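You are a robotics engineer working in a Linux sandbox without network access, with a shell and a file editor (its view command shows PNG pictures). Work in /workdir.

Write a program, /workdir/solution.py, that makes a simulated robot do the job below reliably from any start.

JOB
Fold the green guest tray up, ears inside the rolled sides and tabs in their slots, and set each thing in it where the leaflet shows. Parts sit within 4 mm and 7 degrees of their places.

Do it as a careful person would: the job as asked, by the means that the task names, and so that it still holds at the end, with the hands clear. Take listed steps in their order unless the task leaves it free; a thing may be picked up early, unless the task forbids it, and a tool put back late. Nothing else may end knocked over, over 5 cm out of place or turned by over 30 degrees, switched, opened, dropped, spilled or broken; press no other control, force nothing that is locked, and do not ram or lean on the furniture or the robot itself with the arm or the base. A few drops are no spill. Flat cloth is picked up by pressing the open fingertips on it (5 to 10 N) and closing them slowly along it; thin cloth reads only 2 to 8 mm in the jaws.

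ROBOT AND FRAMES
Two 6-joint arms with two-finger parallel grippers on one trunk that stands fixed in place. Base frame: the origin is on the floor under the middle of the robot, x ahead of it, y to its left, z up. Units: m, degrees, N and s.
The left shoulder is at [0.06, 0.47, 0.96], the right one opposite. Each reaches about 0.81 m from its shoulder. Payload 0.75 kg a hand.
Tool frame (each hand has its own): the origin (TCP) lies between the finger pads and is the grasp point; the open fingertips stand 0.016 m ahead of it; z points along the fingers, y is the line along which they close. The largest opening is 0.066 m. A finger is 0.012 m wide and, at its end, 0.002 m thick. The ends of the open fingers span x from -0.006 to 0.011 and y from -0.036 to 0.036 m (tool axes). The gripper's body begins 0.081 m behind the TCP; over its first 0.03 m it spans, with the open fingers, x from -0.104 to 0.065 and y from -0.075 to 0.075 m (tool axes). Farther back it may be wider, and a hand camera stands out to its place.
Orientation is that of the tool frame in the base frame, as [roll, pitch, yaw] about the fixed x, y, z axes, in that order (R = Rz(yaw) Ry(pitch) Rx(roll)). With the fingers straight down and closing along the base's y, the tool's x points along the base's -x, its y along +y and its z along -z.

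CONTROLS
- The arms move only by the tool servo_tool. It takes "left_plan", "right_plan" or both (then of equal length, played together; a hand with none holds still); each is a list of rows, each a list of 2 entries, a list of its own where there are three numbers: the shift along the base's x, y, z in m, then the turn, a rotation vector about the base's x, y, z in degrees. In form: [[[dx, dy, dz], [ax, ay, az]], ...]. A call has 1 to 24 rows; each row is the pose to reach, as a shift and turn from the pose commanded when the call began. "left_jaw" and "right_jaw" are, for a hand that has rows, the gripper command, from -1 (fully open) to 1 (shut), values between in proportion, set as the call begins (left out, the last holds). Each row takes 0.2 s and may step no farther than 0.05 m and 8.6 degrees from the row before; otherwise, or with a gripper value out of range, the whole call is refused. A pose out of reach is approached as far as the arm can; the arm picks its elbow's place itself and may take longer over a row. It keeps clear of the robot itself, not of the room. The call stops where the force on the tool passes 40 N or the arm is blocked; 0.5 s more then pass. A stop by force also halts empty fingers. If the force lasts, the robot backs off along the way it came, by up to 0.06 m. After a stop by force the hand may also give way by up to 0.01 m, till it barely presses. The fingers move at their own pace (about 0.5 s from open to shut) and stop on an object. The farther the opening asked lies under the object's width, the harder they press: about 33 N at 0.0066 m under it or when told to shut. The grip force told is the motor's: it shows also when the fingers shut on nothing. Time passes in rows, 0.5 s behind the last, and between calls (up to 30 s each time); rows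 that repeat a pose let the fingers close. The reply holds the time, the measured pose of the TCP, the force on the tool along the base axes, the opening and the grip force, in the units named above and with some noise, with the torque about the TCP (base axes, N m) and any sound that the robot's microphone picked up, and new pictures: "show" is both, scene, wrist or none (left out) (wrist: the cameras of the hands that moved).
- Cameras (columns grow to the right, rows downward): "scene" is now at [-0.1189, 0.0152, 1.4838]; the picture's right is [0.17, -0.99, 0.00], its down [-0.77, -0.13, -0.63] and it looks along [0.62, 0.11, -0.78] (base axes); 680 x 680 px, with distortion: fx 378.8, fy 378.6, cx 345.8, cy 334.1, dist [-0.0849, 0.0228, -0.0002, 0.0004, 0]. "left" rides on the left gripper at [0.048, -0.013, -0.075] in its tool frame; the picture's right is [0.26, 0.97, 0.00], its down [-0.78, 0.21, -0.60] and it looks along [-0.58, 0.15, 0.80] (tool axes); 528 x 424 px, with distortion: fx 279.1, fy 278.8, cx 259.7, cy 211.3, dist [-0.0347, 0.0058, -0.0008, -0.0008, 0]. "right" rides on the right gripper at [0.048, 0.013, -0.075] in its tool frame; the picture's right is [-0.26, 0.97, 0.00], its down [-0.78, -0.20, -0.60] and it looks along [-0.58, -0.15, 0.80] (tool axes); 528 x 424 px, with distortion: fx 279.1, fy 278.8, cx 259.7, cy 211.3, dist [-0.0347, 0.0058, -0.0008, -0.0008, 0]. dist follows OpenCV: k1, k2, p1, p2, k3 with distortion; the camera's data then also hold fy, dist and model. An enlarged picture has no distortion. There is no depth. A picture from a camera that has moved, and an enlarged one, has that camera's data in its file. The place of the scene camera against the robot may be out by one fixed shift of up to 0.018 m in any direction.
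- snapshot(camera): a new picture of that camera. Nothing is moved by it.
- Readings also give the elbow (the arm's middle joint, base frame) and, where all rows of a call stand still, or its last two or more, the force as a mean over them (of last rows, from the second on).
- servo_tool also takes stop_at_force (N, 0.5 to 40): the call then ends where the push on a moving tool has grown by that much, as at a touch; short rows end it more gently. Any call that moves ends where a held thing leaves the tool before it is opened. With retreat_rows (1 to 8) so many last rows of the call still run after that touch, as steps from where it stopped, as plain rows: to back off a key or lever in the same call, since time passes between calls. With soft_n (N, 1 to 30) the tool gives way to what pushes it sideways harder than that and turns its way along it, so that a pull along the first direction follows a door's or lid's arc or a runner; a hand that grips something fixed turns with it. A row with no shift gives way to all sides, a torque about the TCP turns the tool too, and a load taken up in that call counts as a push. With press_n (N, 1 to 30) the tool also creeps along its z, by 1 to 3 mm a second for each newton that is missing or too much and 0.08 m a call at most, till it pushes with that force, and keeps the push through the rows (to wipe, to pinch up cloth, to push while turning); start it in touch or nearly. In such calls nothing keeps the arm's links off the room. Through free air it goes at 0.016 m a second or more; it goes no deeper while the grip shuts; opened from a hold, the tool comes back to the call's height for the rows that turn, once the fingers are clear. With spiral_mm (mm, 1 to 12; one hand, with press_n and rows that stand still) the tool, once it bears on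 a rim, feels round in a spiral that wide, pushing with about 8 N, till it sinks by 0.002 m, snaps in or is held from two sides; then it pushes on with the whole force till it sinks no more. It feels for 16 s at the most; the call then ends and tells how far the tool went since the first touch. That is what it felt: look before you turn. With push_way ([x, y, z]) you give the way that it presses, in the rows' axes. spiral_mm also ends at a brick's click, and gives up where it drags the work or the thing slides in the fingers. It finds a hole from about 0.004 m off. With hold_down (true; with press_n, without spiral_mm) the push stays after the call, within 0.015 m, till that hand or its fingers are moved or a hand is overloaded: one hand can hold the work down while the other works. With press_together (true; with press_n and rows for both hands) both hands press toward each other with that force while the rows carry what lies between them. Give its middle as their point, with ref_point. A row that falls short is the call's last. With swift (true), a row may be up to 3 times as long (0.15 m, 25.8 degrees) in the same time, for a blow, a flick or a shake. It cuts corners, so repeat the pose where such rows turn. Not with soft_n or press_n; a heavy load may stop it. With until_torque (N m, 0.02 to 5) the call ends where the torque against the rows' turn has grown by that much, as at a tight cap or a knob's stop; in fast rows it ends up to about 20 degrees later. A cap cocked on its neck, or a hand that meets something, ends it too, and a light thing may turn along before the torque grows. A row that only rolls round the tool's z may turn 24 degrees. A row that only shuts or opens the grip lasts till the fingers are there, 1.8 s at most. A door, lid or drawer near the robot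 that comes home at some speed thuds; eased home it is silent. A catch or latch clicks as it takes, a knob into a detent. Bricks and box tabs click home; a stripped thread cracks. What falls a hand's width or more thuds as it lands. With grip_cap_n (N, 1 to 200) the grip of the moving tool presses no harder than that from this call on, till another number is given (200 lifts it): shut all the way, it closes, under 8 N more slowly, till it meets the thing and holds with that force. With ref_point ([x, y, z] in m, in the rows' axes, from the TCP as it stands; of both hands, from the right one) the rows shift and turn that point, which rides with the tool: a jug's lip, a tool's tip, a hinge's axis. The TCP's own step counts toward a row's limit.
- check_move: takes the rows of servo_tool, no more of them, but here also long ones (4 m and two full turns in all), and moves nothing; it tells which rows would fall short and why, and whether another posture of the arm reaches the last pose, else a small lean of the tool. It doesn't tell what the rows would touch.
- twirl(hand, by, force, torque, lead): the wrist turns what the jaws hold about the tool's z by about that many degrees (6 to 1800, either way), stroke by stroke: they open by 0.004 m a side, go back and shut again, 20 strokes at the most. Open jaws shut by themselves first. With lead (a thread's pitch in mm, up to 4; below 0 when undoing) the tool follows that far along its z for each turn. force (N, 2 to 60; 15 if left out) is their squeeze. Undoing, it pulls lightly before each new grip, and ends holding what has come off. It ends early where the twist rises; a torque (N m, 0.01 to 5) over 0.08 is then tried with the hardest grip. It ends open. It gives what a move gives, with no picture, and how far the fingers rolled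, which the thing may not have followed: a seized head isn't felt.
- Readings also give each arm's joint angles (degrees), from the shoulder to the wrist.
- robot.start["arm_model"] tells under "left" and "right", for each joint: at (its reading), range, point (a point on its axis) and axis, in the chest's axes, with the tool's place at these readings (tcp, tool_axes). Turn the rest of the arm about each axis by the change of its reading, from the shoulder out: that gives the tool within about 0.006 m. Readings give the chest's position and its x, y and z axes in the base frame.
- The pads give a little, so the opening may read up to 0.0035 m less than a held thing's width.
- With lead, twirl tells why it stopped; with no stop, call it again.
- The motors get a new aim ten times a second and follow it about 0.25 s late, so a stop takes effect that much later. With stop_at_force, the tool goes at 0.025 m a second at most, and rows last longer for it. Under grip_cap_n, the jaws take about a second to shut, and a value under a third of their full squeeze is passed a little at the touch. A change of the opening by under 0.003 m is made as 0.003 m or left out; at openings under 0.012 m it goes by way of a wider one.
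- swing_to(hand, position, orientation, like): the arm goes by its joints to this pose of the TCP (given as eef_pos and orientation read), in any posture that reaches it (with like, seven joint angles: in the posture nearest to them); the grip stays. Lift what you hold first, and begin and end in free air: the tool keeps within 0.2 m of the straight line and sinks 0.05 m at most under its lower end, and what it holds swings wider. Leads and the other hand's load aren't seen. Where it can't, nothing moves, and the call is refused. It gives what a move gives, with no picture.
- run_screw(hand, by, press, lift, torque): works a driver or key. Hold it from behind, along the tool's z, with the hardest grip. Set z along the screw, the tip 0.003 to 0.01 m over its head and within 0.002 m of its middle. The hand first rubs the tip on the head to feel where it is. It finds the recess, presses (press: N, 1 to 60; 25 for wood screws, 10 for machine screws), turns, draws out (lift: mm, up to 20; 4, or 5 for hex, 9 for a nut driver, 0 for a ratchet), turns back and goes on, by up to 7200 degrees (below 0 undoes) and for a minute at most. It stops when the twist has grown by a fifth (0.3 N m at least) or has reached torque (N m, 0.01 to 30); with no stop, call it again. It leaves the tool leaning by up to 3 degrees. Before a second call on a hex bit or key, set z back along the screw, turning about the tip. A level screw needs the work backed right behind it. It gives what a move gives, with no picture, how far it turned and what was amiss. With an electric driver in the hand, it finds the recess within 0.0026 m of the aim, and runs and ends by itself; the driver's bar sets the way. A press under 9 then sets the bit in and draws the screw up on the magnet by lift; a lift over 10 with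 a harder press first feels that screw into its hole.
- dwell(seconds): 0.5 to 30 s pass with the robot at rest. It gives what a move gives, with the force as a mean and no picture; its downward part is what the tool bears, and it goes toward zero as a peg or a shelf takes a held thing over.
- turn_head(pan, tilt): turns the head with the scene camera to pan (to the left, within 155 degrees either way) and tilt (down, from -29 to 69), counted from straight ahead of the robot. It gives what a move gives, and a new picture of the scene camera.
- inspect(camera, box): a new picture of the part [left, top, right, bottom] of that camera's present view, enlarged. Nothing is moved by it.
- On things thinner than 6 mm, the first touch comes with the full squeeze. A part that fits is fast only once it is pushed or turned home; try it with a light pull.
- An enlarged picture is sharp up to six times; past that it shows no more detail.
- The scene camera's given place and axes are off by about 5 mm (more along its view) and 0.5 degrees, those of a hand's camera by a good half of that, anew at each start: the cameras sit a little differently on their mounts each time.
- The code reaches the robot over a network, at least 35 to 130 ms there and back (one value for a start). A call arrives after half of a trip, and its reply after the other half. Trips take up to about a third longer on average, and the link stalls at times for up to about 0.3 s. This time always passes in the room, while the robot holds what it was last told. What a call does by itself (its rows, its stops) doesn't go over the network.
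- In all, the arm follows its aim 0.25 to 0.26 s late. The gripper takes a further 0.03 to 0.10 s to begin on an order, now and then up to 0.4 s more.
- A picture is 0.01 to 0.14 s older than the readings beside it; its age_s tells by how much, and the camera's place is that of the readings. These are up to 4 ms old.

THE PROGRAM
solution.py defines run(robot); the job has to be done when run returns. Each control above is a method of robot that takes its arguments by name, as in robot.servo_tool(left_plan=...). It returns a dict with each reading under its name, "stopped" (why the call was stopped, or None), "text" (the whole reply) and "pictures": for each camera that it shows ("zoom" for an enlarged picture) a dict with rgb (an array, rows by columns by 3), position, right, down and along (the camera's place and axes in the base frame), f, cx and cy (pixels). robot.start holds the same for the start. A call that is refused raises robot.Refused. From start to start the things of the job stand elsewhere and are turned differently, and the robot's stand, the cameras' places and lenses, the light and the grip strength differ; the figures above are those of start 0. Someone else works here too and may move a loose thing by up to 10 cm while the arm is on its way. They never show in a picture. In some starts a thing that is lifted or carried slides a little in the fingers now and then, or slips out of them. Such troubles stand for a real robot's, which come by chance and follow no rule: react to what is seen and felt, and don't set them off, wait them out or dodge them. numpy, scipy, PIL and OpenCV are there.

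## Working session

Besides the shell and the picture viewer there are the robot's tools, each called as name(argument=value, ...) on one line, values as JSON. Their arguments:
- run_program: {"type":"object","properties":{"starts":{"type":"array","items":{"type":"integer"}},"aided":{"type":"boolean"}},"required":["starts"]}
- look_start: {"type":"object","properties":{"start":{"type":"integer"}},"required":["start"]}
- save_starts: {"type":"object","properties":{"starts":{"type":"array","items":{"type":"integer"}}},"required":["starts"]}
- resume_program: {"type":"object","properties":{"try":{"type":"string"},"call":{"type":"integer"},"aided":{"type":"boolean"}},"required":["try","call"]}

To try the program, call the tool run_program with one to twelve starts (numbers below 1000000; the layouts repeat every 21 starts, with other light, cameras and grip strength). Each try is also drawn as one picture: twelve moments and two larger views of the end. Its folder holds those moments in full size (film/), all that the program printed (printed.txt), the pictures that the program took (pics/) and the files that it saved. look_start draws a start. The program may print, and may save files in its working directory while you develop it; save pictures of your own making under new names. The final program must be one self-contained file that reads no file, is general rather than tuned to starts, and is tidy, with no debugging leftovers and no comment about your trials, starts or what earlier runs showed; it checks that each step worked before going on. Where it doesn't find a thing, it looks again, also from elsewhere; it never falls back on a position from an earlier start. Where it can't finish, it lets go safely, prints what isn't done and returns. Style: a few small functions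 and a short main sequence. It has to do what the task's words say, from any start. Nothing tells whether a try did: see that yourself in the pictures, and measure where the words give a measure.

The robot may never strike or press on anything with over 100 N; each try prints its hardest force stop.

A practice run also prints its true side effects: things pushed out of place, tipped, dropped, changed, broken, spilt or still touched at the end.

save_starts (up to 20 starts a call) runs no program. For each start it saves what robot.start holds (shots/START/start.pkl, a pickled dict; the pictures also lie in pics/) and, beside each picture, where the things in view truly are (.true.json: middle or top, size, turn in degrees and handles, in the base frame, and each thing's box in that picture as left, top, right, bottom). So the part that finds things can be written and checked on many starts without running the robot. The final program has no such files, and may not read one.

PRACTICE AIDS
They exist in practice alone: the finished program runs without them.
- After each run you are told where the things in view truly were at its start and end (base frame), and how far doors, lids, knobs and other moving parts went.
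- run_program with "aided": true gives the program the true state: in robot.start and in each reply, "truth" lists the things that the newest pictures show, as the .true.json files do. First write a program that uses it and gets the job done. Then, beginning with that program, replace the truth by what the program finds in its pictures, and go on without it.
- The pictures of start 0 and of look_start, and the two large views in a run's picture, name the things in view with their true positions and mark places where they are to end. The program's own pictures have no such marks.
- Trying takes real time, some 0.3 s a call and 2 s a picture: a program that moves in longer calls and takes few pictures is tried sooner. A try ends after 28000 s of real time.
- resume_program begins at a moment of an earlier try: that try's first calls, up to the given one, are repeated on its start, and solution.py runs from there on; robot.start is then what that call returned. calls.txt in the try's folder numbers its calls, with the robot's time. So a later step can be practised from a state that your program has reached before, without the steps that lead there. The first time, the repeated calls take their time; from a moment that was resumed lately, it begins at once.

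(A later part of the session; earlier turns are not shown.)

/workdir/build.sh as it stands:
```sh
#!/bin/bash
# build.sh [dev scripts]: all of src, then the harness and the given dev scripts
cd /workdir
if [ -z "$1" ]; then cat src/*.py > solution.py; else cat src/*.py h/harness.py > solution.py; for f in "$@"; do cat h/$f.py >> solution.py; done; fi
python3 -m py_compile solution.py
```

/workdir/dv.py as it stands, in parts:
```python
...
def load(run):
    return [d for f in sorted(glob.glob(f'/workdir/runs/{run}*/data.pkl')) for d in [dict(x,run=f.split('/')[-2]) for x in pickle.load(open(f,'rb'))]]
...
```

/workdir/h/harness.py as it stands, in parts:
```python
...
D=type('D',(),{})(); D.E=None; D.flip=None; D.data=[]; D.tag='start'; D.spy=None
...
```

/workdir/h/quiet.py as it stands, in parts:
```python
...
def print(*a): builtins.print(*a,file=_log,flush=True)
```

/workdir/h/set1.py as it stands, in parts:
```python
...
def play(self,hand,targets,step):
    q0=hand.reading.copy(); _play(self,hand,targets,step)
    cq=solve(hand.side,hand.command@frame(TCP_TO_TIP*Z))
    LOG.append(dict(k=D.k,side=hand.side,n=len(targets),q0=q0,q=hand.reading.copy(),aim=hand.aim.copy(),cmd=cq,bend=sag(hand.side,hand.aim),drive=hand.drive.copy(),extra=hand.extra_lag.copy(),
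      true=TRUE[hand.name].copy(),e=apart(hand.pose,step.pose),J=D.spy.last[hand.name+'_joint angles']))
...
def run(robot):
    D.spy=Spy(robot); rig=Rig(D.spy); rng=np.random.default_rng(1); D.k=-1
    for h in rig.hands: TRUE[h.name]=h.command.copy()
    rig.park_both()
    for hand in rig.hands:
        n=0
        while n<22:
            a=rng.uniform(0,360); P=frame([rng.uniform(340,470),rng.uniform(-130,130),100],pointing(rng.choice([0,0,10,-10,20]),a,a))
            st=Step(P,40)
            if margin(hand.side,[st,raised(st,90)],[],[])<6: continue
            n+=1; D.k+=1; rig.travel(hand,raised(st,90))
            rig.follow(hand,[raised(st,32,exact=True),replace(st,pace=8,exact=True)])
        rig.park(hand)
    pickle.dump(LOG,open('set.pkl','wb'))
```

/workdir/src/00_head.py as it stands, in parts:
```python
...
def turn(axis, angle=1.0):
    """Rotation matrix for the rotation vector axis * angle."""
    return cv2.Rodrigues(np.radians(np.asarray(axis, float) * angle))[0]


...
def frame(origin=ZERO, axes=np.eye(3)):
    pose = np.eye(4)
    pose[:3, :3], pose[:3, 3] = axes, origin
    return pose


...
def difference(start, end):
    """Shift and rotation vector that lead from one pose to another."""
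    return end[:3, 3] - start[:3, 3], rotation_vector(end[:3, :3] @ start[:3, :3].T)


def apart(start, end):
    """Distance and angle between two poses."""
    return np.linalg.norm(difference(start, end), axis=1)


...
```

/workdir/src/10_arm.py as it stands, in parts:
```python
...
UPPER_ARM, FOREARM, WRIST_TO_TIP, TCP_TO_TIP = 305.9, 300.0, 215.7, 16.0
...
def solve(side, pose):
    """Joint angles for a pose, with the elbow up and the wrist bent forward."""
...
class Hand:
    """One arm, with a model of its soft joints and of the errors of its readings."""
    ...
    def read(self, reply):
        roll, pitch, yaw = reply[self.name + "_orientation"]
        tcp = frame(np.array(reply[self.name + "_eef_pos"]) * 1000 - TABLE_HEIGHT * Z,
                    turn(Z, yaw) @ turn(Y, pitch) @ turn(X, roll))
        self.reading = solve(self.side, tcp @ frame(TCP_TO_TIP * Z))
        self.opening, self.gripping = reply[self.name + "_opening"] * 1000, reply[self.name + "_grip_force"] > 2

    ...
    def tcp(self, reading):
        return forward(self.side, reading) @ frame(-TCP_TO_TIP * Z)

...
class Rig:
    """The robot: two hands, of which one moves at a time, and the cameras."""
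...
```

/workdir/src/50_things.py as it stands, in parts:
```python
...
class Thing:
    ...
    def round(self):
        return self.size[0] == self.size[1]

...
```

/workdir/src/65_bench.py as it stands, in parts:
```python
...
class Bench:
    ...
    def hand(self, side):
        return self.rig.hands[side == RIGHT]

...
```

```bash
cd /workdir && cat > t69.py <<'E'
exec(open('dv.py').read())
L=pickle.load(open(sys.argv[1],'rb'))
bad=sorted({l['k'] for l in L if l['n']==2 and l['e'][0]>2.2})
print(len(L),bad)
for k in bad[:7]:
    print('--',k)
    for l in L:
        if l['k']==k and l['n']<20:
            tq=solve(l['side'],l['true']@frame(TCP_TO_TIP*Z))
            print(l['n'],'el %.0f'%l['aim'][2],'cmd-aim',(tq+l['bend']-l['aim'])[:5],'q-aim',(l['q']-l['aim'])[:5],'drive',l['drive'][:5].round(1),'e %.1f'%l['e'][0])
E
python3 t69.py runs/072_start31/set.pkl
```

```text
294 [0, 1, 2, 4, 7, 8, 11, 12, 13, 14, 15, 19, 21, 22, 23, 24, 26, 27, 28, 35, 36, 38, 40, 41, 42]
-- 0
18 el 77 cmd-aim [-0.14  0.75 -0.4  -0.18 -0.18] q-aim [-0.04  0.33  0.13  0.49 -0.22] drive [-1.  1. -1. -1. -1.] e 3.9
10 el 82 cmd-aim [ 0.09  0.76  0.4  -0.18 -0.18] q-aim [ 0.13  0.05  0.33  0.34 -0.41] drive [ 0.6  1.   1.  -1.  -1. ] e 3.1
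2 el 82 cmd-aim [-0.17 -0.63 -0.46 -0.46  0.27] q-aim [-0.09  0.01 -0.14  0.33  0.01] drive [-1.  -0.8 -1.  -1.   1. ] e 0.9
11 el 84 cmd-aim [ 0.03  0.71  0.13 -0.47  0.15] q-aim [-0.07  0.15 -0.38  0.27  0.25] drive [ 1.  1.  1. -1. -1.] e 1.1
2 el 84 cmd-aim [ 0.1  -0.78  0.5  -0.61 -0.1 ] q-aim [-0.11  0.16  0.02  0.25 -0.16] drive [ 1. -1.  1. -1. -1.] e 1.5
2 el 84 cmd-aim [ 0.22 -0.93 -0.15 -0.74  0.28] q-aim [-0.08  0.1   0.07 -0.24  0.13] drive [ 1.  -1.  -0.4 -1.   1. ] e 2.2
2 el 84 cmd-aim [ 0.3  -1.02 -0.5  -0.14  0.04] q-aim [-0.03  0.12 -0.26  0.22 -0.04] drive [ 1. -1. -1.  1. -1.] e 1.5
-- 1
10 el 53 cmd-aim [ 0.15  0.69  0.43 -0.02 -0.03] q-aim [-0.05 -0.05  0.12  0.14  0.17] drive [ 1.  1.  1. -1. -1.] e 1.2
2 el 53 cmd-aim [ 0.17  0.62 -0.52 -0.17 -0.2 ] q-aim [-0.04  0.26 -0.76  0.    0.29] drive [ 0.9  0.9 -1.  -1.  -1. ] e 2.7
2 el 53 cmd-aim [ 0.13 -1.17  0.54  0.08 -0.48] q-aim [ 0.06 -0.36  0.44 -0.1  -0.24] drive [ 0.6 -1.   1.  -0.  -1. ] e 1.3
2 el 53 cmd-aim [-0.28  0.62 -0.22  0.39  0.09] q-aim [0.05 0.05 0.14 0.12 0.01] drive [-0.9  1.  -1.   1.   1. ] e 1.7
11 el 56 cmd-aim [-0.28  0.61  0.37 -0.11 -0.26] q-aim [ 0.05  0.19 -0.41 -0.28  0.15] drive [-0.9  1.   1.  -1.  -1. ] e 1.5
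2 el 56 cmd-aim [-0.32 -1.05  0.77  0.39 -0.4 ] q-aim [-0.18  0.17  0.21  0.2  -0.23] drive [-0.9 -1.   1.   1.  -1. ] e 2.9
2 el 56 cmd-aim [ 0.18 -1.2  -0.23  0.12  0.1 ] q-aim [-0.09 -0.06  0.12  0.19 -0.14] drive [ 1. -1. -1. -1.  1.] e 0.2
-- 2
10 el 66 cmd-aim [ 0.31  0.6   0.34 -0.35  0.11] q-aim [ 0.02 -0.07  0.09  0.05 -0.12] drive [ 0.7  1.   1.  -1.  -1. ] e 0.4
11 el 69 cmd-aim [ 0.12  0.58  0.38 -0.36  0.09] q-aim [ 0.06 -0.02  0.25  0.05 -0.12] drive [-0.4  1.   1.  -1.  -1. ] e 1.6
2 el 69 cmd-aim [-0.03  0.12 -0.42 -0.39  0.36] q-aim [ 0.05  0.01 -0.45  0.07  0.17] drive [-1.   0.4 -1.  -0.8  1. ] e 3.0
2 el 69 cmd-aim [-0.03 -0.35  0.37 -0.47  0.14] q-aim [-0.1  -0.01  0.06  0.01 -0.07] drive [-0.8 -0.2  1.  -1.  -1. ] e 0.8
-- 4
10 el 48 cmd-aim [ 0.11  0.9  -0.27 -0.14  0.9 ] q-aim [-0.1  -0.33  0.21 -0.   -0.12] drive [ 1.  1.  1. -1. -1.] e 2.1
2 el 48 cmd-aim [ 0.21  1.23 -1.   -0.08  1.08] q-aim [-0.01  0.23 -0.03 -0.01  0.02] drive [ 1.  1. -1.  0.  1.] e 2.0
2 el 48 cmd-aim [ 0.16 -0.82 -0.6  -0.07  1.02] q-aim [ 0.01 -0.25  0.22  0.01 -0.17] drive [ 0.2 -1.   0.5  0.2 -0.3] e 1.1
2 el 48 cmd-aim [ 0.12  1.01 -1.1  -0.1   1.16] q-aim [ 0.02 -0.38  0.24  0.13 -0.06] drive [-0.2  1.  -1.  -0.2  1. ] e 2.4
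11 el 51 cmd-aim [ 0.11  0.95 -0.43 -0.13  1.  ] q-aim [ 0.02 -0.22 -0.11  0.09  0.26] drive [-0.4  1.   1.  -1.  -1. ] e 2.6
2 el 51 cmd-aim [ 0.09  1.16 -0.31 -0.22  0.74] q-aim [ 0.01  0.06 -0.08  0.08 -0.05] drive [-0.4  1.   1.  -1.  -1. ] e 0.6
-- 7
10 el 56 cmd-aim [-0.27  0.49  0.65  0.42 -0.26] q-aim [ 0.06 -0.22  0.51  0.01 -0.49] drive [-0.6  1.   1.  -0.1 -1. ] e 0.9
12 el 59 cmd-aim [-0.34  0.47  0.71  0.42 -0.29] q-aim [-0.18 -0.02  0.48 -0.   -0.46] drive [-1.   1.   1.  -0.2 -1. ] e 2.9
2 el 59 cmd-aim [ 0.02 -0.14 -0.26  0.44  0.25] q-aim [-0.13 -0.04 -0.83  0.11  0.68] drive [ 1.   0.3 -1.   0.   1. ] e 5.0
2 el 59 cmd-aim [ 0.15  0.23  0.74  0.26 -0.21] q-aim [ 0.23 -0.05 -0.4   0.    0.35] drive [ 1.   0.7  1.  -1.  -1. ] e 3.4
2 el 59 cmd-aim [-0.16  0.33  1.14  0.37 -0.56] q-aim [ 0.16 -0.06  0.39  0.   -0.43] drive [-1.   0.8  1.  -0.1 -1. ] e 2.0
-- 8
10 el 60 cmd-aim [ 0.09  0.51  1.12 -0.22 -0.56] q-aim [-0.03 -0.3   1.24 -0.09 -1.17] drive [-1.  1.  1.  1. -1.] e 4.1
2 el 60 cmd-aim [ 0.15  0.76 -0.28 -0.12  0.33] q-aim [-0.06 -0.21  0.87 -0.08 -0.66] drive [ 0.6  1.  -1.   1.   1. ] e 3.2
2 el 60 cmd-aim [ 0.21  0.88 -0.98 -0.05  0.91] q-aim [-0.04  0.12 -0.27  0.33  0.12] drive [ 0.9  1.  -1.   1.   1. ] e 1.3
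2 el 60 cmd-aim [ 0.23 -1.1   0.04 -0.49  0.31] q-aim [-0.06 -0.27  0.03  0.1  -0.1 ] drive [ 0.6 -1.   1.  -1.  -1. ] e 2.4
11 el 62 cmd-aim [ 0.24  0.7   0.16 -0.38  0.26] q-aim [ 0.15 -0.13  0.32 -0.18 -0.28] drive [ 1.  1.  1.  1. -1.] e 1.1
2 el 62 cmd-aim [ 0.09  0.84 -0.68 -0.2   0.75] q-aim [0.05 0.01 0.05 0.2  0.01] drive [-1.  1. -1.  1.  1.] e 1.2
2 el 62 cmd-aim [ 0.05 -0.39 -0.71 -0.51  0.64] q-aim [ 0.07 -0.04 -0.17  0.16  0.02] drive [-0.8 -0.2 -0.9 -1.  -0.2] e 2.0
2 el 62 cmd-aim [-0.02  0.52 -0.05 -0.67  0.59] q-aim [ 0.02  0.04  0.06 -0.33 -0.1 ] drive [-1.   0.7  1.  -1.  -0.4] e 1.3
-- 11
7 el 46 cmd-aim [-0.05 -1.5  -0.33 -0.06 -0.14] q-aim [-0.07  0.08 -0.85  0.01  0.1 ] drive [-1. -1. -1.  1.  1.] e 4.8
10 el 54 cmd-aim [ 0.28  0.39  0.91 -0.31 -0.51] q-aim [ 0.19  0.19 -0.28 -0.05  0.18] drive [ 1.   1.   1.  -0.2 -1. ] e 1.6
2 el 54 cmd-aim [-0.05 -1.58  1.   -0.09 -0.67] q-aim [ 0.18  0.2  -0.34 -0.05  0.23] drive [-1.  -1.   1.   0.8 -1. ] e 1.6
2 el 54 cmd-aim [-0.24 -1.78  1.16 -0.04 -0.85] q-aim [-0.1  -0.07 -0.25  0.23  0.1 ] drive [-1.  -1.   1.   0.8 -1. ] e 2.1
2 el 54 cmd-aim [ 0.09  0.2   1.35 -0.45 -0.92] q-aim [-0.09 -0.05  0.58 -0.09 -0.8 ] drive [ 1.  1.  1. -1. -1.] e 2.8
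12 el 56 cmd-aim [ 0.09  0.19  1.39 -0.22 -0.95] q-aim [-0.06 -0.19  0.66  0.05 -0.55] drive [ 1.  1.  1.  1. -1.] e 1.9
2 el 56 cmd-aim [ 0.15  0.34  0.25 -0.44 -0.32] q-aim [-0.07  0.21 -0.37 -0.24  0.15] drive [ 1.   1.  -1.  -0.8  1. ] e 1.8
2 el 56 cmd-aim [ 0.23 -1.68  0.94 -0.19 -0.48] q-aim [-0.02 -0.2   0.    0.01 -0.25] drive [ 1. -1.  1.  1. -1.] e 2.3
2 el 56 cmd-aim [ 0.13  0.12  0.71 -0.25 -0.26] q-aim [-0.03 -0.21  0.23 -0.09 -0.07] drive [ 0.4  1.  -0.  -0.1  1. ] e 1.1
```

```bash
cd /workdir && cat > h/set2.py <<'E'
RES=[]
_rows=Hand.rows; D.ramp=0
def rows(self,targets,moving):
    r=_rows(self,targets,moving)
    if D.ramp: r=[[list(np.array(r[-1][0])*p),list(np.array(r[-1][1])*p)] for p in np.minimum(np.arange(1,len(r)+1)/(len(r)-1),1)]
    return r
Hand.rows=rows
def settle(self,hand,step):
    v=VARIANTS[D.k%len(VARIANTS)]; E=[apart(hand.pose,step.pose)[0]]
    for _ in range(4):
        if (apart(hand.pose, step.pose) < [0.7, 0.6]).all(): break
        n,gl,gc=v
        extra = hand.extra_lag + hand.drive * (hand.aim - hand.joints) *gl
        hand.extra_lag = np.clip(extra, -0.12, 0.12)
        shift, rotation = difference(hand.tcp(hand.aim - hand.offsets), hand.tcp(hand.reading))
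        hand.command = frame(hand.command[:3, 3] + shift *gc, turn(rotation, gc) @ hand.command[:3, :3])
        D.ramp=n>2; self.play(hand, [(hand.aim, hand.force)] * n, step); D.ramp=0
        E.append(apart(hand.pose,step.pose)[0])
    RES.append((v,E+[E[-1]]*(5-len(E))))
Rig.settle=settle
VARIANTS=[(7,.5,.5),(7,.5,.25),(13,.5,.5),(13,.5,.25),(7,0,.5)]
_run=run
def run(robot):
    _run(robot)
    for v in VARIANTS:
        A=np.array([e for w,e in RES if w==v]); print(v,len(A),'mean',A.mean(0).round(2).tolist(),'max',A.max(0).round(1).tolist())
E
sed -i 's/while n<22/while n<30/' h/set1.py; ./build.sh set1 set2 quiet
```

```text
(no output)
```

run_program(starts=[31], aided=true)

```text
start 31: the program ran to its end; ended at 1740 s after 628 calls; force stops 0; side effects: none; picture: runs/073_start31/film.png
truly, at the start (base frame, m): green guest tray middle [0.485, 0.009, 0.741], turned -66.0 degrees; mouthwash middle [0.537, -0.22, 0.776], turned 176.0 degrees; hand lotion middle [0.71, 0.264, 0.776], turned -88.0 degrees; guest soap middle [0.623, 0.284, 0.751], turned 167.0 degrees; cotton pad box middle [0.427, -0.216, 0.752], turned 108.0 degrees; lip balm tin middle [0.548, 0.26, 0.75], turned -78.0 degrees; green guest tray right front ear middle [0.468, -0.138, 0.741], turned to 0.0 degrees (shut 90.0, open 0.0); green guest tray front wall middle [0.415, -0.023, 0.741], turned to -0.0 degrees (shut 90.0, open 0.0); green guest tray left front ear middle [0.365, 0.095, 0.741], turned to -0.0 degrees (shut 90.0, open 0.0); green guest tray left inner wall middle [0.415, 0.167, 0.741], turned to -0.0 degrees (shut 90.0, open 0.0); green guest tray left wall top middle [0.424, 0.146, 0.741], turned to -0.0 degrees (shut 90.0, open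 0.0); green guest tray left outer wall middle [0.434, 0.125, 0.741], turned to 0.0 degrees (shut 90.0, open 0.0); green guest tray right outer wall middle [0.537, -0.107, 0.741], turned to 0.0 degrees (shut 90.0, open 0.0); green guest tray right wall top middle [0.546, -0.129, 0.741], turned to -0.0 degrees (shut 90.0, open 0.0); green guest tray right inner wall middle [0.555, -0.15, 0.741], turned to -0.0 degrees (shut 90.0, open 0.0); green guest tray left back ear middle [0.503, 0.156, 0.741], turned to 0.0 degrees (shut 90.0, open 0.0)
truly, at the end (base frame, m): green guest tray middle [0.485, 0.009, 0.741], turned -66.0 degrees; mouthwash middle [0.537, -0.22, 0.776], turned 176.0 degrees; hand lotion middle [0.71, 0.264, 0.776], turned -88.0 degrees; guest soap middle [0.623, 0.284, 0.751], turned 167.0 degrees; cotton pad box middle [0.427, -0.216, 0.752], turned 108.0 degrees; lip balm tin middle [0.548, 0.26, 0.75], turned -78.0 degrees; small flush button middle [0.422, 0.442, 0.761], turned -90.0 degrees; large flush button middle [0.422, 0.515, 0.761], turned -90.0 degrees; small trim ring middle [0.422, 0.369, 0.754], turned -90.0 degrees; cover plate middle [0.546, 0.431, 0.767], turned -90.0 degrees; back plate middle [0.522, 0.665, 0.769], turned -90.0 degrees; green guest tray left inner wall middle [0.415, 0.167, 0.741], turned to -0.0 degrees (shut 90.0, open 0.0); flush plate board middle [0.552, 0.655, 0.749], turned -90.0 degrees; green guest tray left wall top middle [0.424, 0.146, 0.741], turned to -0.0 degrees (shut 90.0, open 0.0); flush plate leaflet middle [0.684, 0.595, 0.897], turned -90.0 degrees; green guest tray right front ear middle [0.468, -0.138, 0.741], turned to 0.0 degrees (shut 90.0, open 0.0)
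truly, parts that move: green guest tray right front ear turns from 90 (shut) to 0 (open) degrees: 0 at the start, 0 to 0 on the way, 0 at the end; green guest tray front wall turns from 90 (shut) to 0 (open) degrees: -0 at the start, -0 to -0 on the way, -0 at the end; green guest tray left front ear turns from 90 (shut) to 0 (open) degrees: -0 at the start, -0 to -0 on the way, -0 at the end; green guest tray left inner wall turns from 90 (shut) to 0 (open) degrees: -0 at the start, -0 to -0 on the way, -0 at the end; green guest tray left wall top turns from 90 (shut) to 0 (open) degrees: -0 at the start, -0 to -0 on the way, -0 at the end; green guest tray left outer wall turns from 90 (shut) to 0 (open) degrees: 0 at the start, 0 to 0 on the way, 0 at the end; green guest tray right outer wall turns from 90 (shut) to 0 (open) degrees: 0 at the start, 0 to 0 on the way, 0 at the end; green guest tray right wall top turns from 90 (shut) to 0 (open) degrees: -0 at the start, -0 to -0 on the way, -0 at the end
```

```bash
cd /workdir && cat runs/073_start31/log.txt | tail -60; cat h/set1.py h/set2.py; cat build.sh
```

```text
(7, 0.5, 0.5) 24 mean [2.08, 1.73, 1.23, 1.07, 1.26] max [11.3, 6.0, 6.1, 4.3, 3.4]
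(7, 0.5, 0.25) 24 mean [1.9, 1.69, 1.93, 1.71, 1.5] max [5.1, 4.3, 5.0, 6.0, 5.1]
(13, 0.5, 0.5) 24 mean [1.82, 2.33, 2.0, 1.59, 1.8] max [4.2, 6.2, 5.5, 3.5, 6.7]
(13, 0.5, 0.25) 24 mean [1.55, 1.8, 1.74, 1.6, 1.26] max [3.5, 3.9, 5.1, 4.7, 4.1]
(7, 0, 0.5) 24 mean [1.43, 1.27, 1.44, 1.37, 1.17] max [2.6, 5.2, 3.7, 7.0, 6.1]
LOG=[]
_play=Rig.play
def play(self,hand,targets,step):
    q0=hand.reading.copy(); _play(self,hand,targets,step)
    cq=solve(hand.side,hand.command@frame(TCP_TO_TIP*Z))
    LOG.append(dict(k=D.k,side=hand.side,n=len(targets),q0=q0,q=hand.reading.copy(),aim=hand.aim.copy(),cmd=cq,bend=sag(hand.side,hand.aim),drive=hand.drive.copy(),extra=hand.extra_lag.copy(),
      true=TRUE[hand.name].copy(),e=apart(hand.pose,step.pose),J=D.spy.last[hand.name+'_joint angles']))
Rig.play=play
TRUE={}
_call=Rig.call
def call(self,control,**a):
    if control=='servo_tool':
        for h in self.hands:
            s,r=a[h.name+'_plan'][-1]; T=TRUE[h.name]; TRUE[h.name]=frame(T[:3,3]+1000*np.array(s),turn(r)@T[:3,:3])
    return _call(self,control,**a)
Rig.call=call
def run(robot):
    D.spy=Spy(robot); rig=Rig(D.spy); rng=np.random.default_rng(1); D.k=-1
    for h in rig.hands: TRUE[h.name]=h.command.copy()
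    rig.park_both()
    for hand in rig.hands:
        n=0
        while n<30:
            a=rng.uniform(0,360); P=frame([rng.uniform(340,470),rng.uniform(-130,130),100],pointing(rng.choice([0,0,10,-10,20]),a,a))
            st=Step(P,40)
            if margin(hand.side,[st,raised(st,90)],[],[])<6: continue
            n+=1; D.k+=1; rig.travel(hand,raised(st,90))
            rig.follow(hand,[raised(st,32,exact=True),replace(st,pace=8,exact=True)])
        rig.park(hand)
    pickle.dump(LOG,open('set.pkl','wb'))
RES=[]
_rows=Hand.rows; D.ramp=0
def rows(self,targets,moving):
    r=_rows(self,targets,moving)
    if D.ramp: r=[[list(np.array(r[-1][0])*p),list(np.array(r[-1][1])*p)] for p in np.minimum(np.arange(1,len(r)+1)/(len(r)-1),1)]
    return r
Hand.rows=rows
def settle(self,hand,step):
    v=VARIANTS[D.k%len(VARIANTS)]; E=[apart(hand.pose,step.pose)[0]]
    for _ in range(4):
        if (apart(hand.pose, step.pose) < [0.7, 0.6]).all(): break
        n,gl,gc=v
        extra = hand.extra_lag + hand.drive * (hand.aim - hand.joints) *gl
        hand.extra_lag = np.clip(extra, -0.12, 0.12)
        shift, rotation = difference(hand.tcp(hand.aim - hand.offsets), hand.tcp(hand.reading))
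        hand.command = frame(hand.command[:3, 3] + shift *gc, turn(rotation, gc) @ hand.command[:3, :3])
        D.ramp=n>2; self.play(hand, [(hand.aim, hand.force)] * n, step); D.ramp=0
        E.append(apart(hand.pose,step.pose)[0])
    RES.append((v,E+[E[-1]]*(5-len(E))))
Rig.settle=settle
VARIANTS=[(7,.5,.5),(7,.5,.25),(13,.5,.5),(13,.5,.25),(7,0,.5)]
_run=run
def run(robot):
    _run(robot)
    for v in VARIANTS:
        A=np.array([e for w,e in RES if w==v]); print(v,len(A),'mean',A.mean(0).round(2).tolist(),'max',A.max(0).round(1).tolist())
#!/bin/bash
# build.sh [dev scripts]: all of src, then the harness and the given dev scripts
cd /workdir
if [ -z "$1" ]; then cat src/*.py > solution.py; else cat src/*.py h/harness.py > solution.py; for f in "$@"; do cat h/$f.py >> solution.py; done; fi
python3 -m py_compile solution.py
```

```bash
cd /workdir && cat src/00_head.py src/10_arm.py
```

```text
"""Fold the green guest tray and set the five things in it.

Lengths are in mm, angles in degrees, forces in N. The axes are those of the base frame,
with z counted from the table top. Poses are 4 x 4 matrices. A hand's pose is that of the
point between its fingertips.
"""
from copy import copy
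from dataclasses import dataclass, field, replace
from itertools import islice, product
from operator import itemgetter

import cv2
import numpy as np
from scipy import ndimage
from scipy.optimize import least_squares
from scipy.spatial import cKDTree

TABLE_HEIGHT = 740.0
X, Y, Z = np.eye(3)
ZERO = np.zeros(3)
by_score = itemgetter(0)


class Setback(Exception):
    """A step did not go as planned; look again and retry."""


class GiveUp(Exception):
    """The job cannot be finished."""


# ---------------------------------------------------------------- geometry

def cos(angle):
    return np.cos(np.radians(angle))


def sin(angle):
    return np.sin(np.radians(angle))


def wrap(angle, period=360):
    return (angle + period / 2) % period - period / 2


def unit(vectors):
    return vectors / (np.linalg.norm(vectors, axis=-1, keepdims=True) + 1e-12)


def turn(axis, angle=1.0):
    """Rotation matrix for the rotation vector axis * angle."""
    return cv2.Rodrigues(np.radians(np.asarray(axis, float) * angle))[0]


def rotation_vector(rotation):
    return np.degrees(cv2.Rodrigues(np.ascontiguousarray(rotation))[0].ravel())


def frame(origin=ZERO, axes=np.eye(3)):
    pose = np.eye(4)
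    pose[:3, :3], pose[:3, 3] = axes, origin
    return pose


def flat_pose(x, y, yaw, z=0.0):
    return frame([x, y, z], turn(Z, yaw))


def mirror(face, side):
    return np.diag([face, side, 1.0, 1.0])


def pointing(lean, toward, azimuth):
    """Axes of a hand that points down, its body leaning to one azimuth and its camera on another."""
    return turn(turn(Z, toward) @ Y, lean) @ turn(Z, azimuth + 180) @ turn(Y, 180)


def yaw_of(pose):
    return np.degrees(np.arctan2(pose[1, 0], pose[0, 0]))


def nudge(change):
    """Pose for a shift and a rotation vector, given as six numbers."""
    return frame(change[:3], turn(change[3:]))


def swing(point, axis, angle):
    """Pose that turns space about a line."""
    rotation = turn(axis, angle)
    return frame(point - rotation @ point, rotation)


def inverse(pose):
    return frame(-pose[:3, :3].T @ pose[:3, 3], pose[:3, :3].T)


def apply(pose, points):
    return np.asarray(points) @ pose[:3, :3].T + pose[:3, 3]


def difference(start, end):
    """Shift and rotation vector that lead from one pose to another."""
    return end[:3, 3] - start[:3, 3], rotation_vector(end[:3, :3] @ start[:3, :3].T)


def apart(start, end):
    """Distance and angle between two poses."""
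    return np.linalg.norm(difference(start, end), axis=1)


def in_place(pose, place, distance, angle):
    return (apart(pose, place) < [distance, angle]).all()


def blend(start, end, part):
    shift, rotation = difference(start, end)
    return frame(start[:3, 3] + part * shift, turn(rotation, part) @ start[:3, :3])


# ---------------------------------------------------------------- the arms

SHOULDER = np.array([60.0, 470.0, 960.0 - TABLE_HEIGHT])
UPPER_ARM, FOREARM, WRIST_TO_TIP, TCP_TO_TIP = 305.9, 300.0, 215.7, 16.0
TOOL_IN_WRIST = np.array([[0.0, 0, 1], [0, 1, 0], [-1, 0, 0]])
WIDEST, CLEAR_HEIGHT, LEAFLET_SLOPE = 66.0, 125.0, 0.38
STIFFNESS = np.array([43, 265, 227, 10, 37, 10.4]) * np.pi / 180   # N m per degree
FRICTION = np.array([0.14, 0.107, 0.40, 0.18, 0.18, 0.12])         # degrees that a joint lags
LINK_MOMENTS = np.array([3.95, 2.6, 0.07])                         # N m, with the link level


def chain(side, joints):
    """Joint axes, a point on each, link directions and the hand's pose."""
    upper = turn(Z, joints[0]) @ turn(Y, joints[1])
    fore = upper @ turn(Y, joints[2] - 90)
    rolled = fore @ turn(X, joints[3])
    hand = rolled @ turn(Y, joints[4])
    shoulder = SHOULDER * [1, side, 1]
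    elbow = shoulder + UPPER_ARM * upper[:, 2]
    wrist = elbow + FOREARM * fore[:, 0]
    axes = np.array([Z, upper[:, 1], upper[:, 1], fore[:, 0], rolled[:, 1], hand[:, 0]])
    points = np.array([shoulder, shoulder, elbow, wrist, wrist, wrist])
    links = np.array([upper[:, 2], fore[:, 0], hand[:, 0]])
    pose = frame(wrist + WRIST_TO_TIP * hand[:, 0], hand @ turn(X, joints[5]) @ TOOL_IN_WRIST)
    return axes, points, links, pose


def forward(side, joints):
    return chain(side, joints)[3]


def shoulder_to_wrist(side, pose):
    return pose[:3, 3] - WRIST_TO_TIP * pose[:3, 2] - SHOULDER * [1, side, 1]


def within_reach(side, pose):
    """A hand's pose, drawn toward the shoulder if the arm would be stretched."""
    while np.linalg.norm(shoulder_to_wrist(side, pose)) > 585:
        pose = frame(-10 * unit(shoulder_to_wrist(side, pose) * [1, 1, 0])) @ pose
    return pose


def solve(side, pose):
    """Joint angles for a pose, with the elbow up and the wrist bent forward."""
    way = shoulder_to_wrist(side, pose)
    span = min(np.linalg.norm(way), UPPER_ARM + FOREARM - 0.1)
    pan = np.degrees(np.arctan2(way[1], way[0]))
    rise = np.arctan2(way[2], np.hypot(way[0], way[1]))
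    rise += np.arccos((UPPER_ARM**2 + span**2 - FOREARM**2) / (2 * UPPER_ARM * span))
    lean = 90 - np.degrees(rise)
    elbow = np.degrees(np.arccos((span**2 - UPPER_ARM**2 - FOREARM**2) / (2 * UPPER_ARM * FOREARM)))
    m = (turn(Z, pan) @ turn(Y, lean + elbow - 90)).T @ pose[:3, :3] @ TOOL_IN_WRIST.T
    wrist = np.arctan2([m[1, 0], np.hypot(m[0, 1], m[0, 2]), m[0, 1]], [-m[2, 0], m[0, 0], m[0, 2]])
    return np.r_[pan, lean, elbow, np.degrees(wrist)]


def sag(side, joints):
    """How far the arm's weight bends each joint."""
    axes, _, links, _ = chain(side, joints)
    carried = np.array([[1, 1, 1], [1, 1, 1], [0, 1, 1], [0, 0, 1], [0, 0, 1], [0, 0, 1]])
    return (axes @ np.cross(links, -Z).T * carried) @ LINK_MOMENTS / STIFFNESS


def wind_up(side, joints, force):
    """How far past its place each joint has to be aimed for the fingertips to exert a force."""
    axes, points, _, pose = chain(side, joints)
    return (axes * np.cross(pose[:3, 3] - points, force)).sum(1) / 1000 / STIFFNESS


@dataclass
class Step:
    """A pose to move to, the opening to have on the way and the force to exert there."""
    pose: np.ndarray
    jaws: float
    force: np.ndarray = field(default_factory=ZERO.copy)
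    pace: float = 20.0          # mm for each row
    exact: bool = False         # work off the hand's error there
    holding: bool = False       # something is carried and must not leave the fingers
    squeeze: float = 200.0      # the most that the fingers may press
    wait: float = 0.0           # seconds to stay there

    def moved(self, pose):
        """The step as seen from a frame in which its own has this pose, mirrored or not."""
        mirror = np.diag([1, np.sign(np.linalg.det(pose)), 1, 1])
        return replace(self, pose=pose @ self.pose @ mirror, force=pose[:3, :3] @ self.force)


class Hand:
    """One arm, with a model of its soft joints and of the errors of its readings."""

    def __init__(self, name, side, reply):
        self.name, self.side = name, side
        self.offsets, self.foot_error, self.mount_error = np.zeros(6), np.eye(4), np.eye(4)
        self.extra_lag, self.drive = np.zeros(6), np.zeros(6)
        self.read(reply)
        self.resync()
        self.aim, self.force = self.joints, ZERO

    def read(self, reply):
        roll, pitch, yaw = reply[self.name + "_orientation"]
        tcp = frame(np.array(reply[self.name + "_eef_pos"]) * 1000 - TABLE_HEIGHT * Z,
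                    turn(Z, yaw) @ turn(Y, pitch) @ turn(X, roll))
        self.reading = solve(self.side, tcp @ frame(TCP_TO_TIP * Z))
        self.opening, self.gripping = reply[self.name + "_opening"] * 1000, reply[self.name + "_grip_force"] > 2

    @property
    def joints(self):
        return self.reading + self.offsets

    @property
    def pose(self):
        return self.pose_at(self.joints)

    def pose_at(self, joints):
        return self.foot_error @ forward(self.side, joints)

    def joints_for(self, pose):
        return solve(self.side, inverse(self.foot_error) @ pose)

    def camera(self, reading, stated):
        """True pose of the hand's camera, from the pose that the robot states for it."""
        mount = inverse(forward(self.side, reading)) @ stated
        return self.pose_at(reading + self.offsets) @ mount @ self.mount_error

    def resync(self):
        """Take over the robot's command after it has reset it to the measured pose."""
        self.command = self.tcp(self.reading - sag(self.side, self.joints))

    def learn(self):
        """Put half of an error down to friction and half to the command not being where it was thought."""
        extra = self.extra_lag + self.drive * (self.aim - self.joints) / 2
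        self.extra_lag = np.clip(extra, -0.12, 0.12)
        shift, rotation = difference(self.tcp(self.aim - self.offsets), self.tcp(self.reading))
        self.command = frame(self.command[:3, 3] + shift / 2, turn(rotation, 0.5) @ self.command[:3, :3])

    def tcp(self, reading):
        return forward(self.side, reading) @ frame(-TCP_TO_TIP * Z)

    def targets(self, steps):
        """One pair of joint angles and force for each row on the way through the steps."""
        pose, force, targets = self.pose_at(self.aim), self.force, []
        for step in steps:
            distance, angle = apart(pose, step.pose)
            count = int(np.ceil(max(distance / step.pace, angle / 5,
                                    np.linalg.norm(step.force - force) / 4, 1)))
            parts = np.arange(1, count + 1) / count
            for part in np.r_[parts[:-1], 1 - np.array([0.45, 0.18, 0.06, 0]) / count] if step.exact else parts:
                targets.append((self.joints_for(blend(pose, step.pose, part)),
                                force + part * (step.force - force)))
            pose, force = step.pose, step.force
        return targets

    def rows(self, targets, moving):
        """Rows for servo_tool, with sag, friction and the wanted force allowed for."""
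        start, rows, self.drive = self.command, [], np.zeros(6)
        before = self.joints + wind_up(self.side, self.joints, self.force)
        for self.aim, self.force in targets:
            wanted = self.aim + wind_up(self.side, self.aim, self.force)
            self.drive, before = np.clip(self.drive + (wanted - before) / 0.06, -1, 1) * moving, wanted
            bend = sag(self.side, self.aim)
            lag = FRICTION + self.extra_lag + [0, 0.66 * abs(bend[1]), 0, 0, 0, 0]
            tcp = self.tcp(wanted - self.offsets - bend + self.drive * lag)
            excess = max(apart(self.command, tcp) / [48, 8.3])
            self.command = tcp if excess < 1 else blend(self.command, tcp, 1 / excess)
            shift, rotation = difference(start, self.command)
            rows.append([list(shift / 1000), list(rotation)])
        return rows


class Rig:
    """The robot: two hands, of which one moves at a time, and the cameras."""

    def __init__(self, robot):
        self.robot = robot
        self.hands = [Hand("left", 1, robot.start), Hand("right", -1, robot.start)]
        self.scene_error, self.clicks = np.eye(4), 0
        self.back = np.inf      # x that the hands keep in front of when they travel
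        self.scene_picture = robot.start["pictures"]["scene"]

    def other(self, hand):
        return self.hands[hand is self.hands[0]]

    def call(self, control, **arguments):
        reply = getattr(self.robot, control)(**arguments)
        self.clicks += str(reply.get("heard")).count("click")
        for hand in self.hands:
            if hand.name + "_eef_pos" in reply:
                hand.read(reply)
        return reply

    def play(self, hand, targets, step):
        """Move a hand through the targets while the other one keeps its pose and its push."""
        idle = self.other(hand)
        while targets:
            batch, targets = targets[:24], targets[24:]
            plans = {hand.name + "_plan": hand.rows(batch, True),
                     idle.name + "_plan": idle.rows([(idle.aim, idle.force)] * len(batch), False),
                     hand.name + "_jaw": float(np.clip(1 - 2 * step.jaws / WIDEST, -1, 1))}
            stopped = self.call("servo_tool", grip_cap_n=step.squeeze, **plans)["stopped"]
            if not stopped and in_place(hand.pose, hand.pose_at(hand.aim), 40, 20):
                continue
            stopped = stopped or "the arm did not follow"
            hand.resync()
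            idle.resync()
            if step.holding or "held thing" not in stopped:
                hand.aim, hand.force = hand.joints, ZERO
                raise Setback(stopped)
            done = np.argmin([apart(hand.pose, hand.pose_at(aim))[0] for aim, _ in batch])
            targets = batch[min(done + 1, len(batch) - 1):] + targets

    def settle(self, hand, step):
        """Work off what is left of a hand's error in free air."""
        for _ in range(3):
            if (apart(hand.pose, step.pose) < [1, 0.6]).all():
                return
            hand.learn()
            self.play(hand, [(hand.aim, hand.force)] * 2, step)

    def follow(self, hand, steps):
        """Move a hand through steps, in as few calls as they allow."""
        pending = []
        for step, following in zip(steps, steps[1:] + [None]):
            pending.append(step)
            if step.exact or step.wait or not following or (following.jaws, following.squeeze) != (step.jaws, step.squeeze):
                self.play(hand, hand.targets(pending + [step]), step)
                pending = []
            if step.exact:
                self.settle(hand, step)
            if step.wait:
                self.call("dwell", seconds=step.wait)

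    def travel(self, hand, step):
        """Swing a hand by its joints to a step, high over the table and clear of the leaflets on the way."""
        def clear(pose, height):
            pose = frame(max(height - pose[2, 3], 0) * Z) @ pose
            x, _, z = hand_points(replace(step, pose=pose)).T
            return frame(min(self.back + (z * LEAFLET_SLOPE - x).min(), 0) * X) @ pose

        start, goal = (clear(pose, CLEAR_HEIGHT) for pose in (hand.pose_at(hand.aim), step.pose))
        first, last = hand.joints_for(start), hand.joints_for(goal)
        parts = np.linspace(0, 1, int(np.abs(last - first).max() // 10) + 2)
        route = [clear(hand.pose_at(first + part * (last - first)), blend(start, goal, part)[2, 3]) for part in parts]
        self.follow(hand, [replace(step, pose=pose, pace=30, exact=False) for pose in route] + [step])

    def park(self, hand):
        pose = frame([330, 450 * hand.side, 190], pointing(0, 0, 180 - 30 * hand.side))
        if apart(hand.pose, pose)[0] > 20:
            self.travel(hand, Step(pose, WIDEST))

    def park_both(self):
        for hand in self.hands:
            self.park(hand)

    def release(self):
        """Ease off, let go and lift the hands that are low."""
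        for hand in self.hands:
            if hand.pose[2, 3] < 100:
                step = Step(hand.pose, min(hand.opening + 14 * hand.gripping, WIDEST))
                self.follow(hand, [step, step, raised(step, 90)])

    def hand_view(self, hand):
        view = View(self.robot.snapshot(camera=hand.name)["pictures"][hand.name])
        view.pose = hand.camera(hand.reading, view.stated)
        return view

    def turn_head(self, pan, tilt):
        self.scene_picture = self.call("turn_head", pan=pan, tilt=tilt)["pictures"]["scene"]
        return View(self.scene_picture, self.scene_error)

    def zoom(self, point, size):
        """Enlarged view of the scene camera, so many mm across at a point."""
        whole = View(self.scene_picture, self.scene_error)
        half = whole.scale(point) * size / 2
        middle = np.clip(whole.project(point), half, np.array(whole.rgb.shape[1::-1]) - 1 - half)
        reply = self.robot.inspect(camera="scene", box=[int(edge) for edge in np.r_[middle - half, middle + half]])
        return View(reply["pictures"]["zoom"], self.scene_error)
```

```bash
cd /workdir && cat t69.py; python3 t69.py runs/073_start31/set.pkl | head -70
```

```text
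exec(open('dv.py').read())
L=pickle.load(open(sys.argv[1],'rb'))
bad=sorted({l['k'] for l in L if l['n']==2 and l['e'][0]>2.2})
print(len(L),bad)
for k in bad[:7]:
    print('--',k)
    for l in L:
        if l['k']==k and l['n']<20:
            tq=solve(l['side'],l['true']@frame(TCP_TO_TIP*Z))
            print(l['n'],'el %.0f'%l['aim'][2],'cmd-aim',(tq+l['bend']-l['aim'])[:5],'q-aim',(l['q']-l['aim'])[:5],'drive',l['drive'][:5].round(1),'e %.1f'%l['e'][0])
585 []
```

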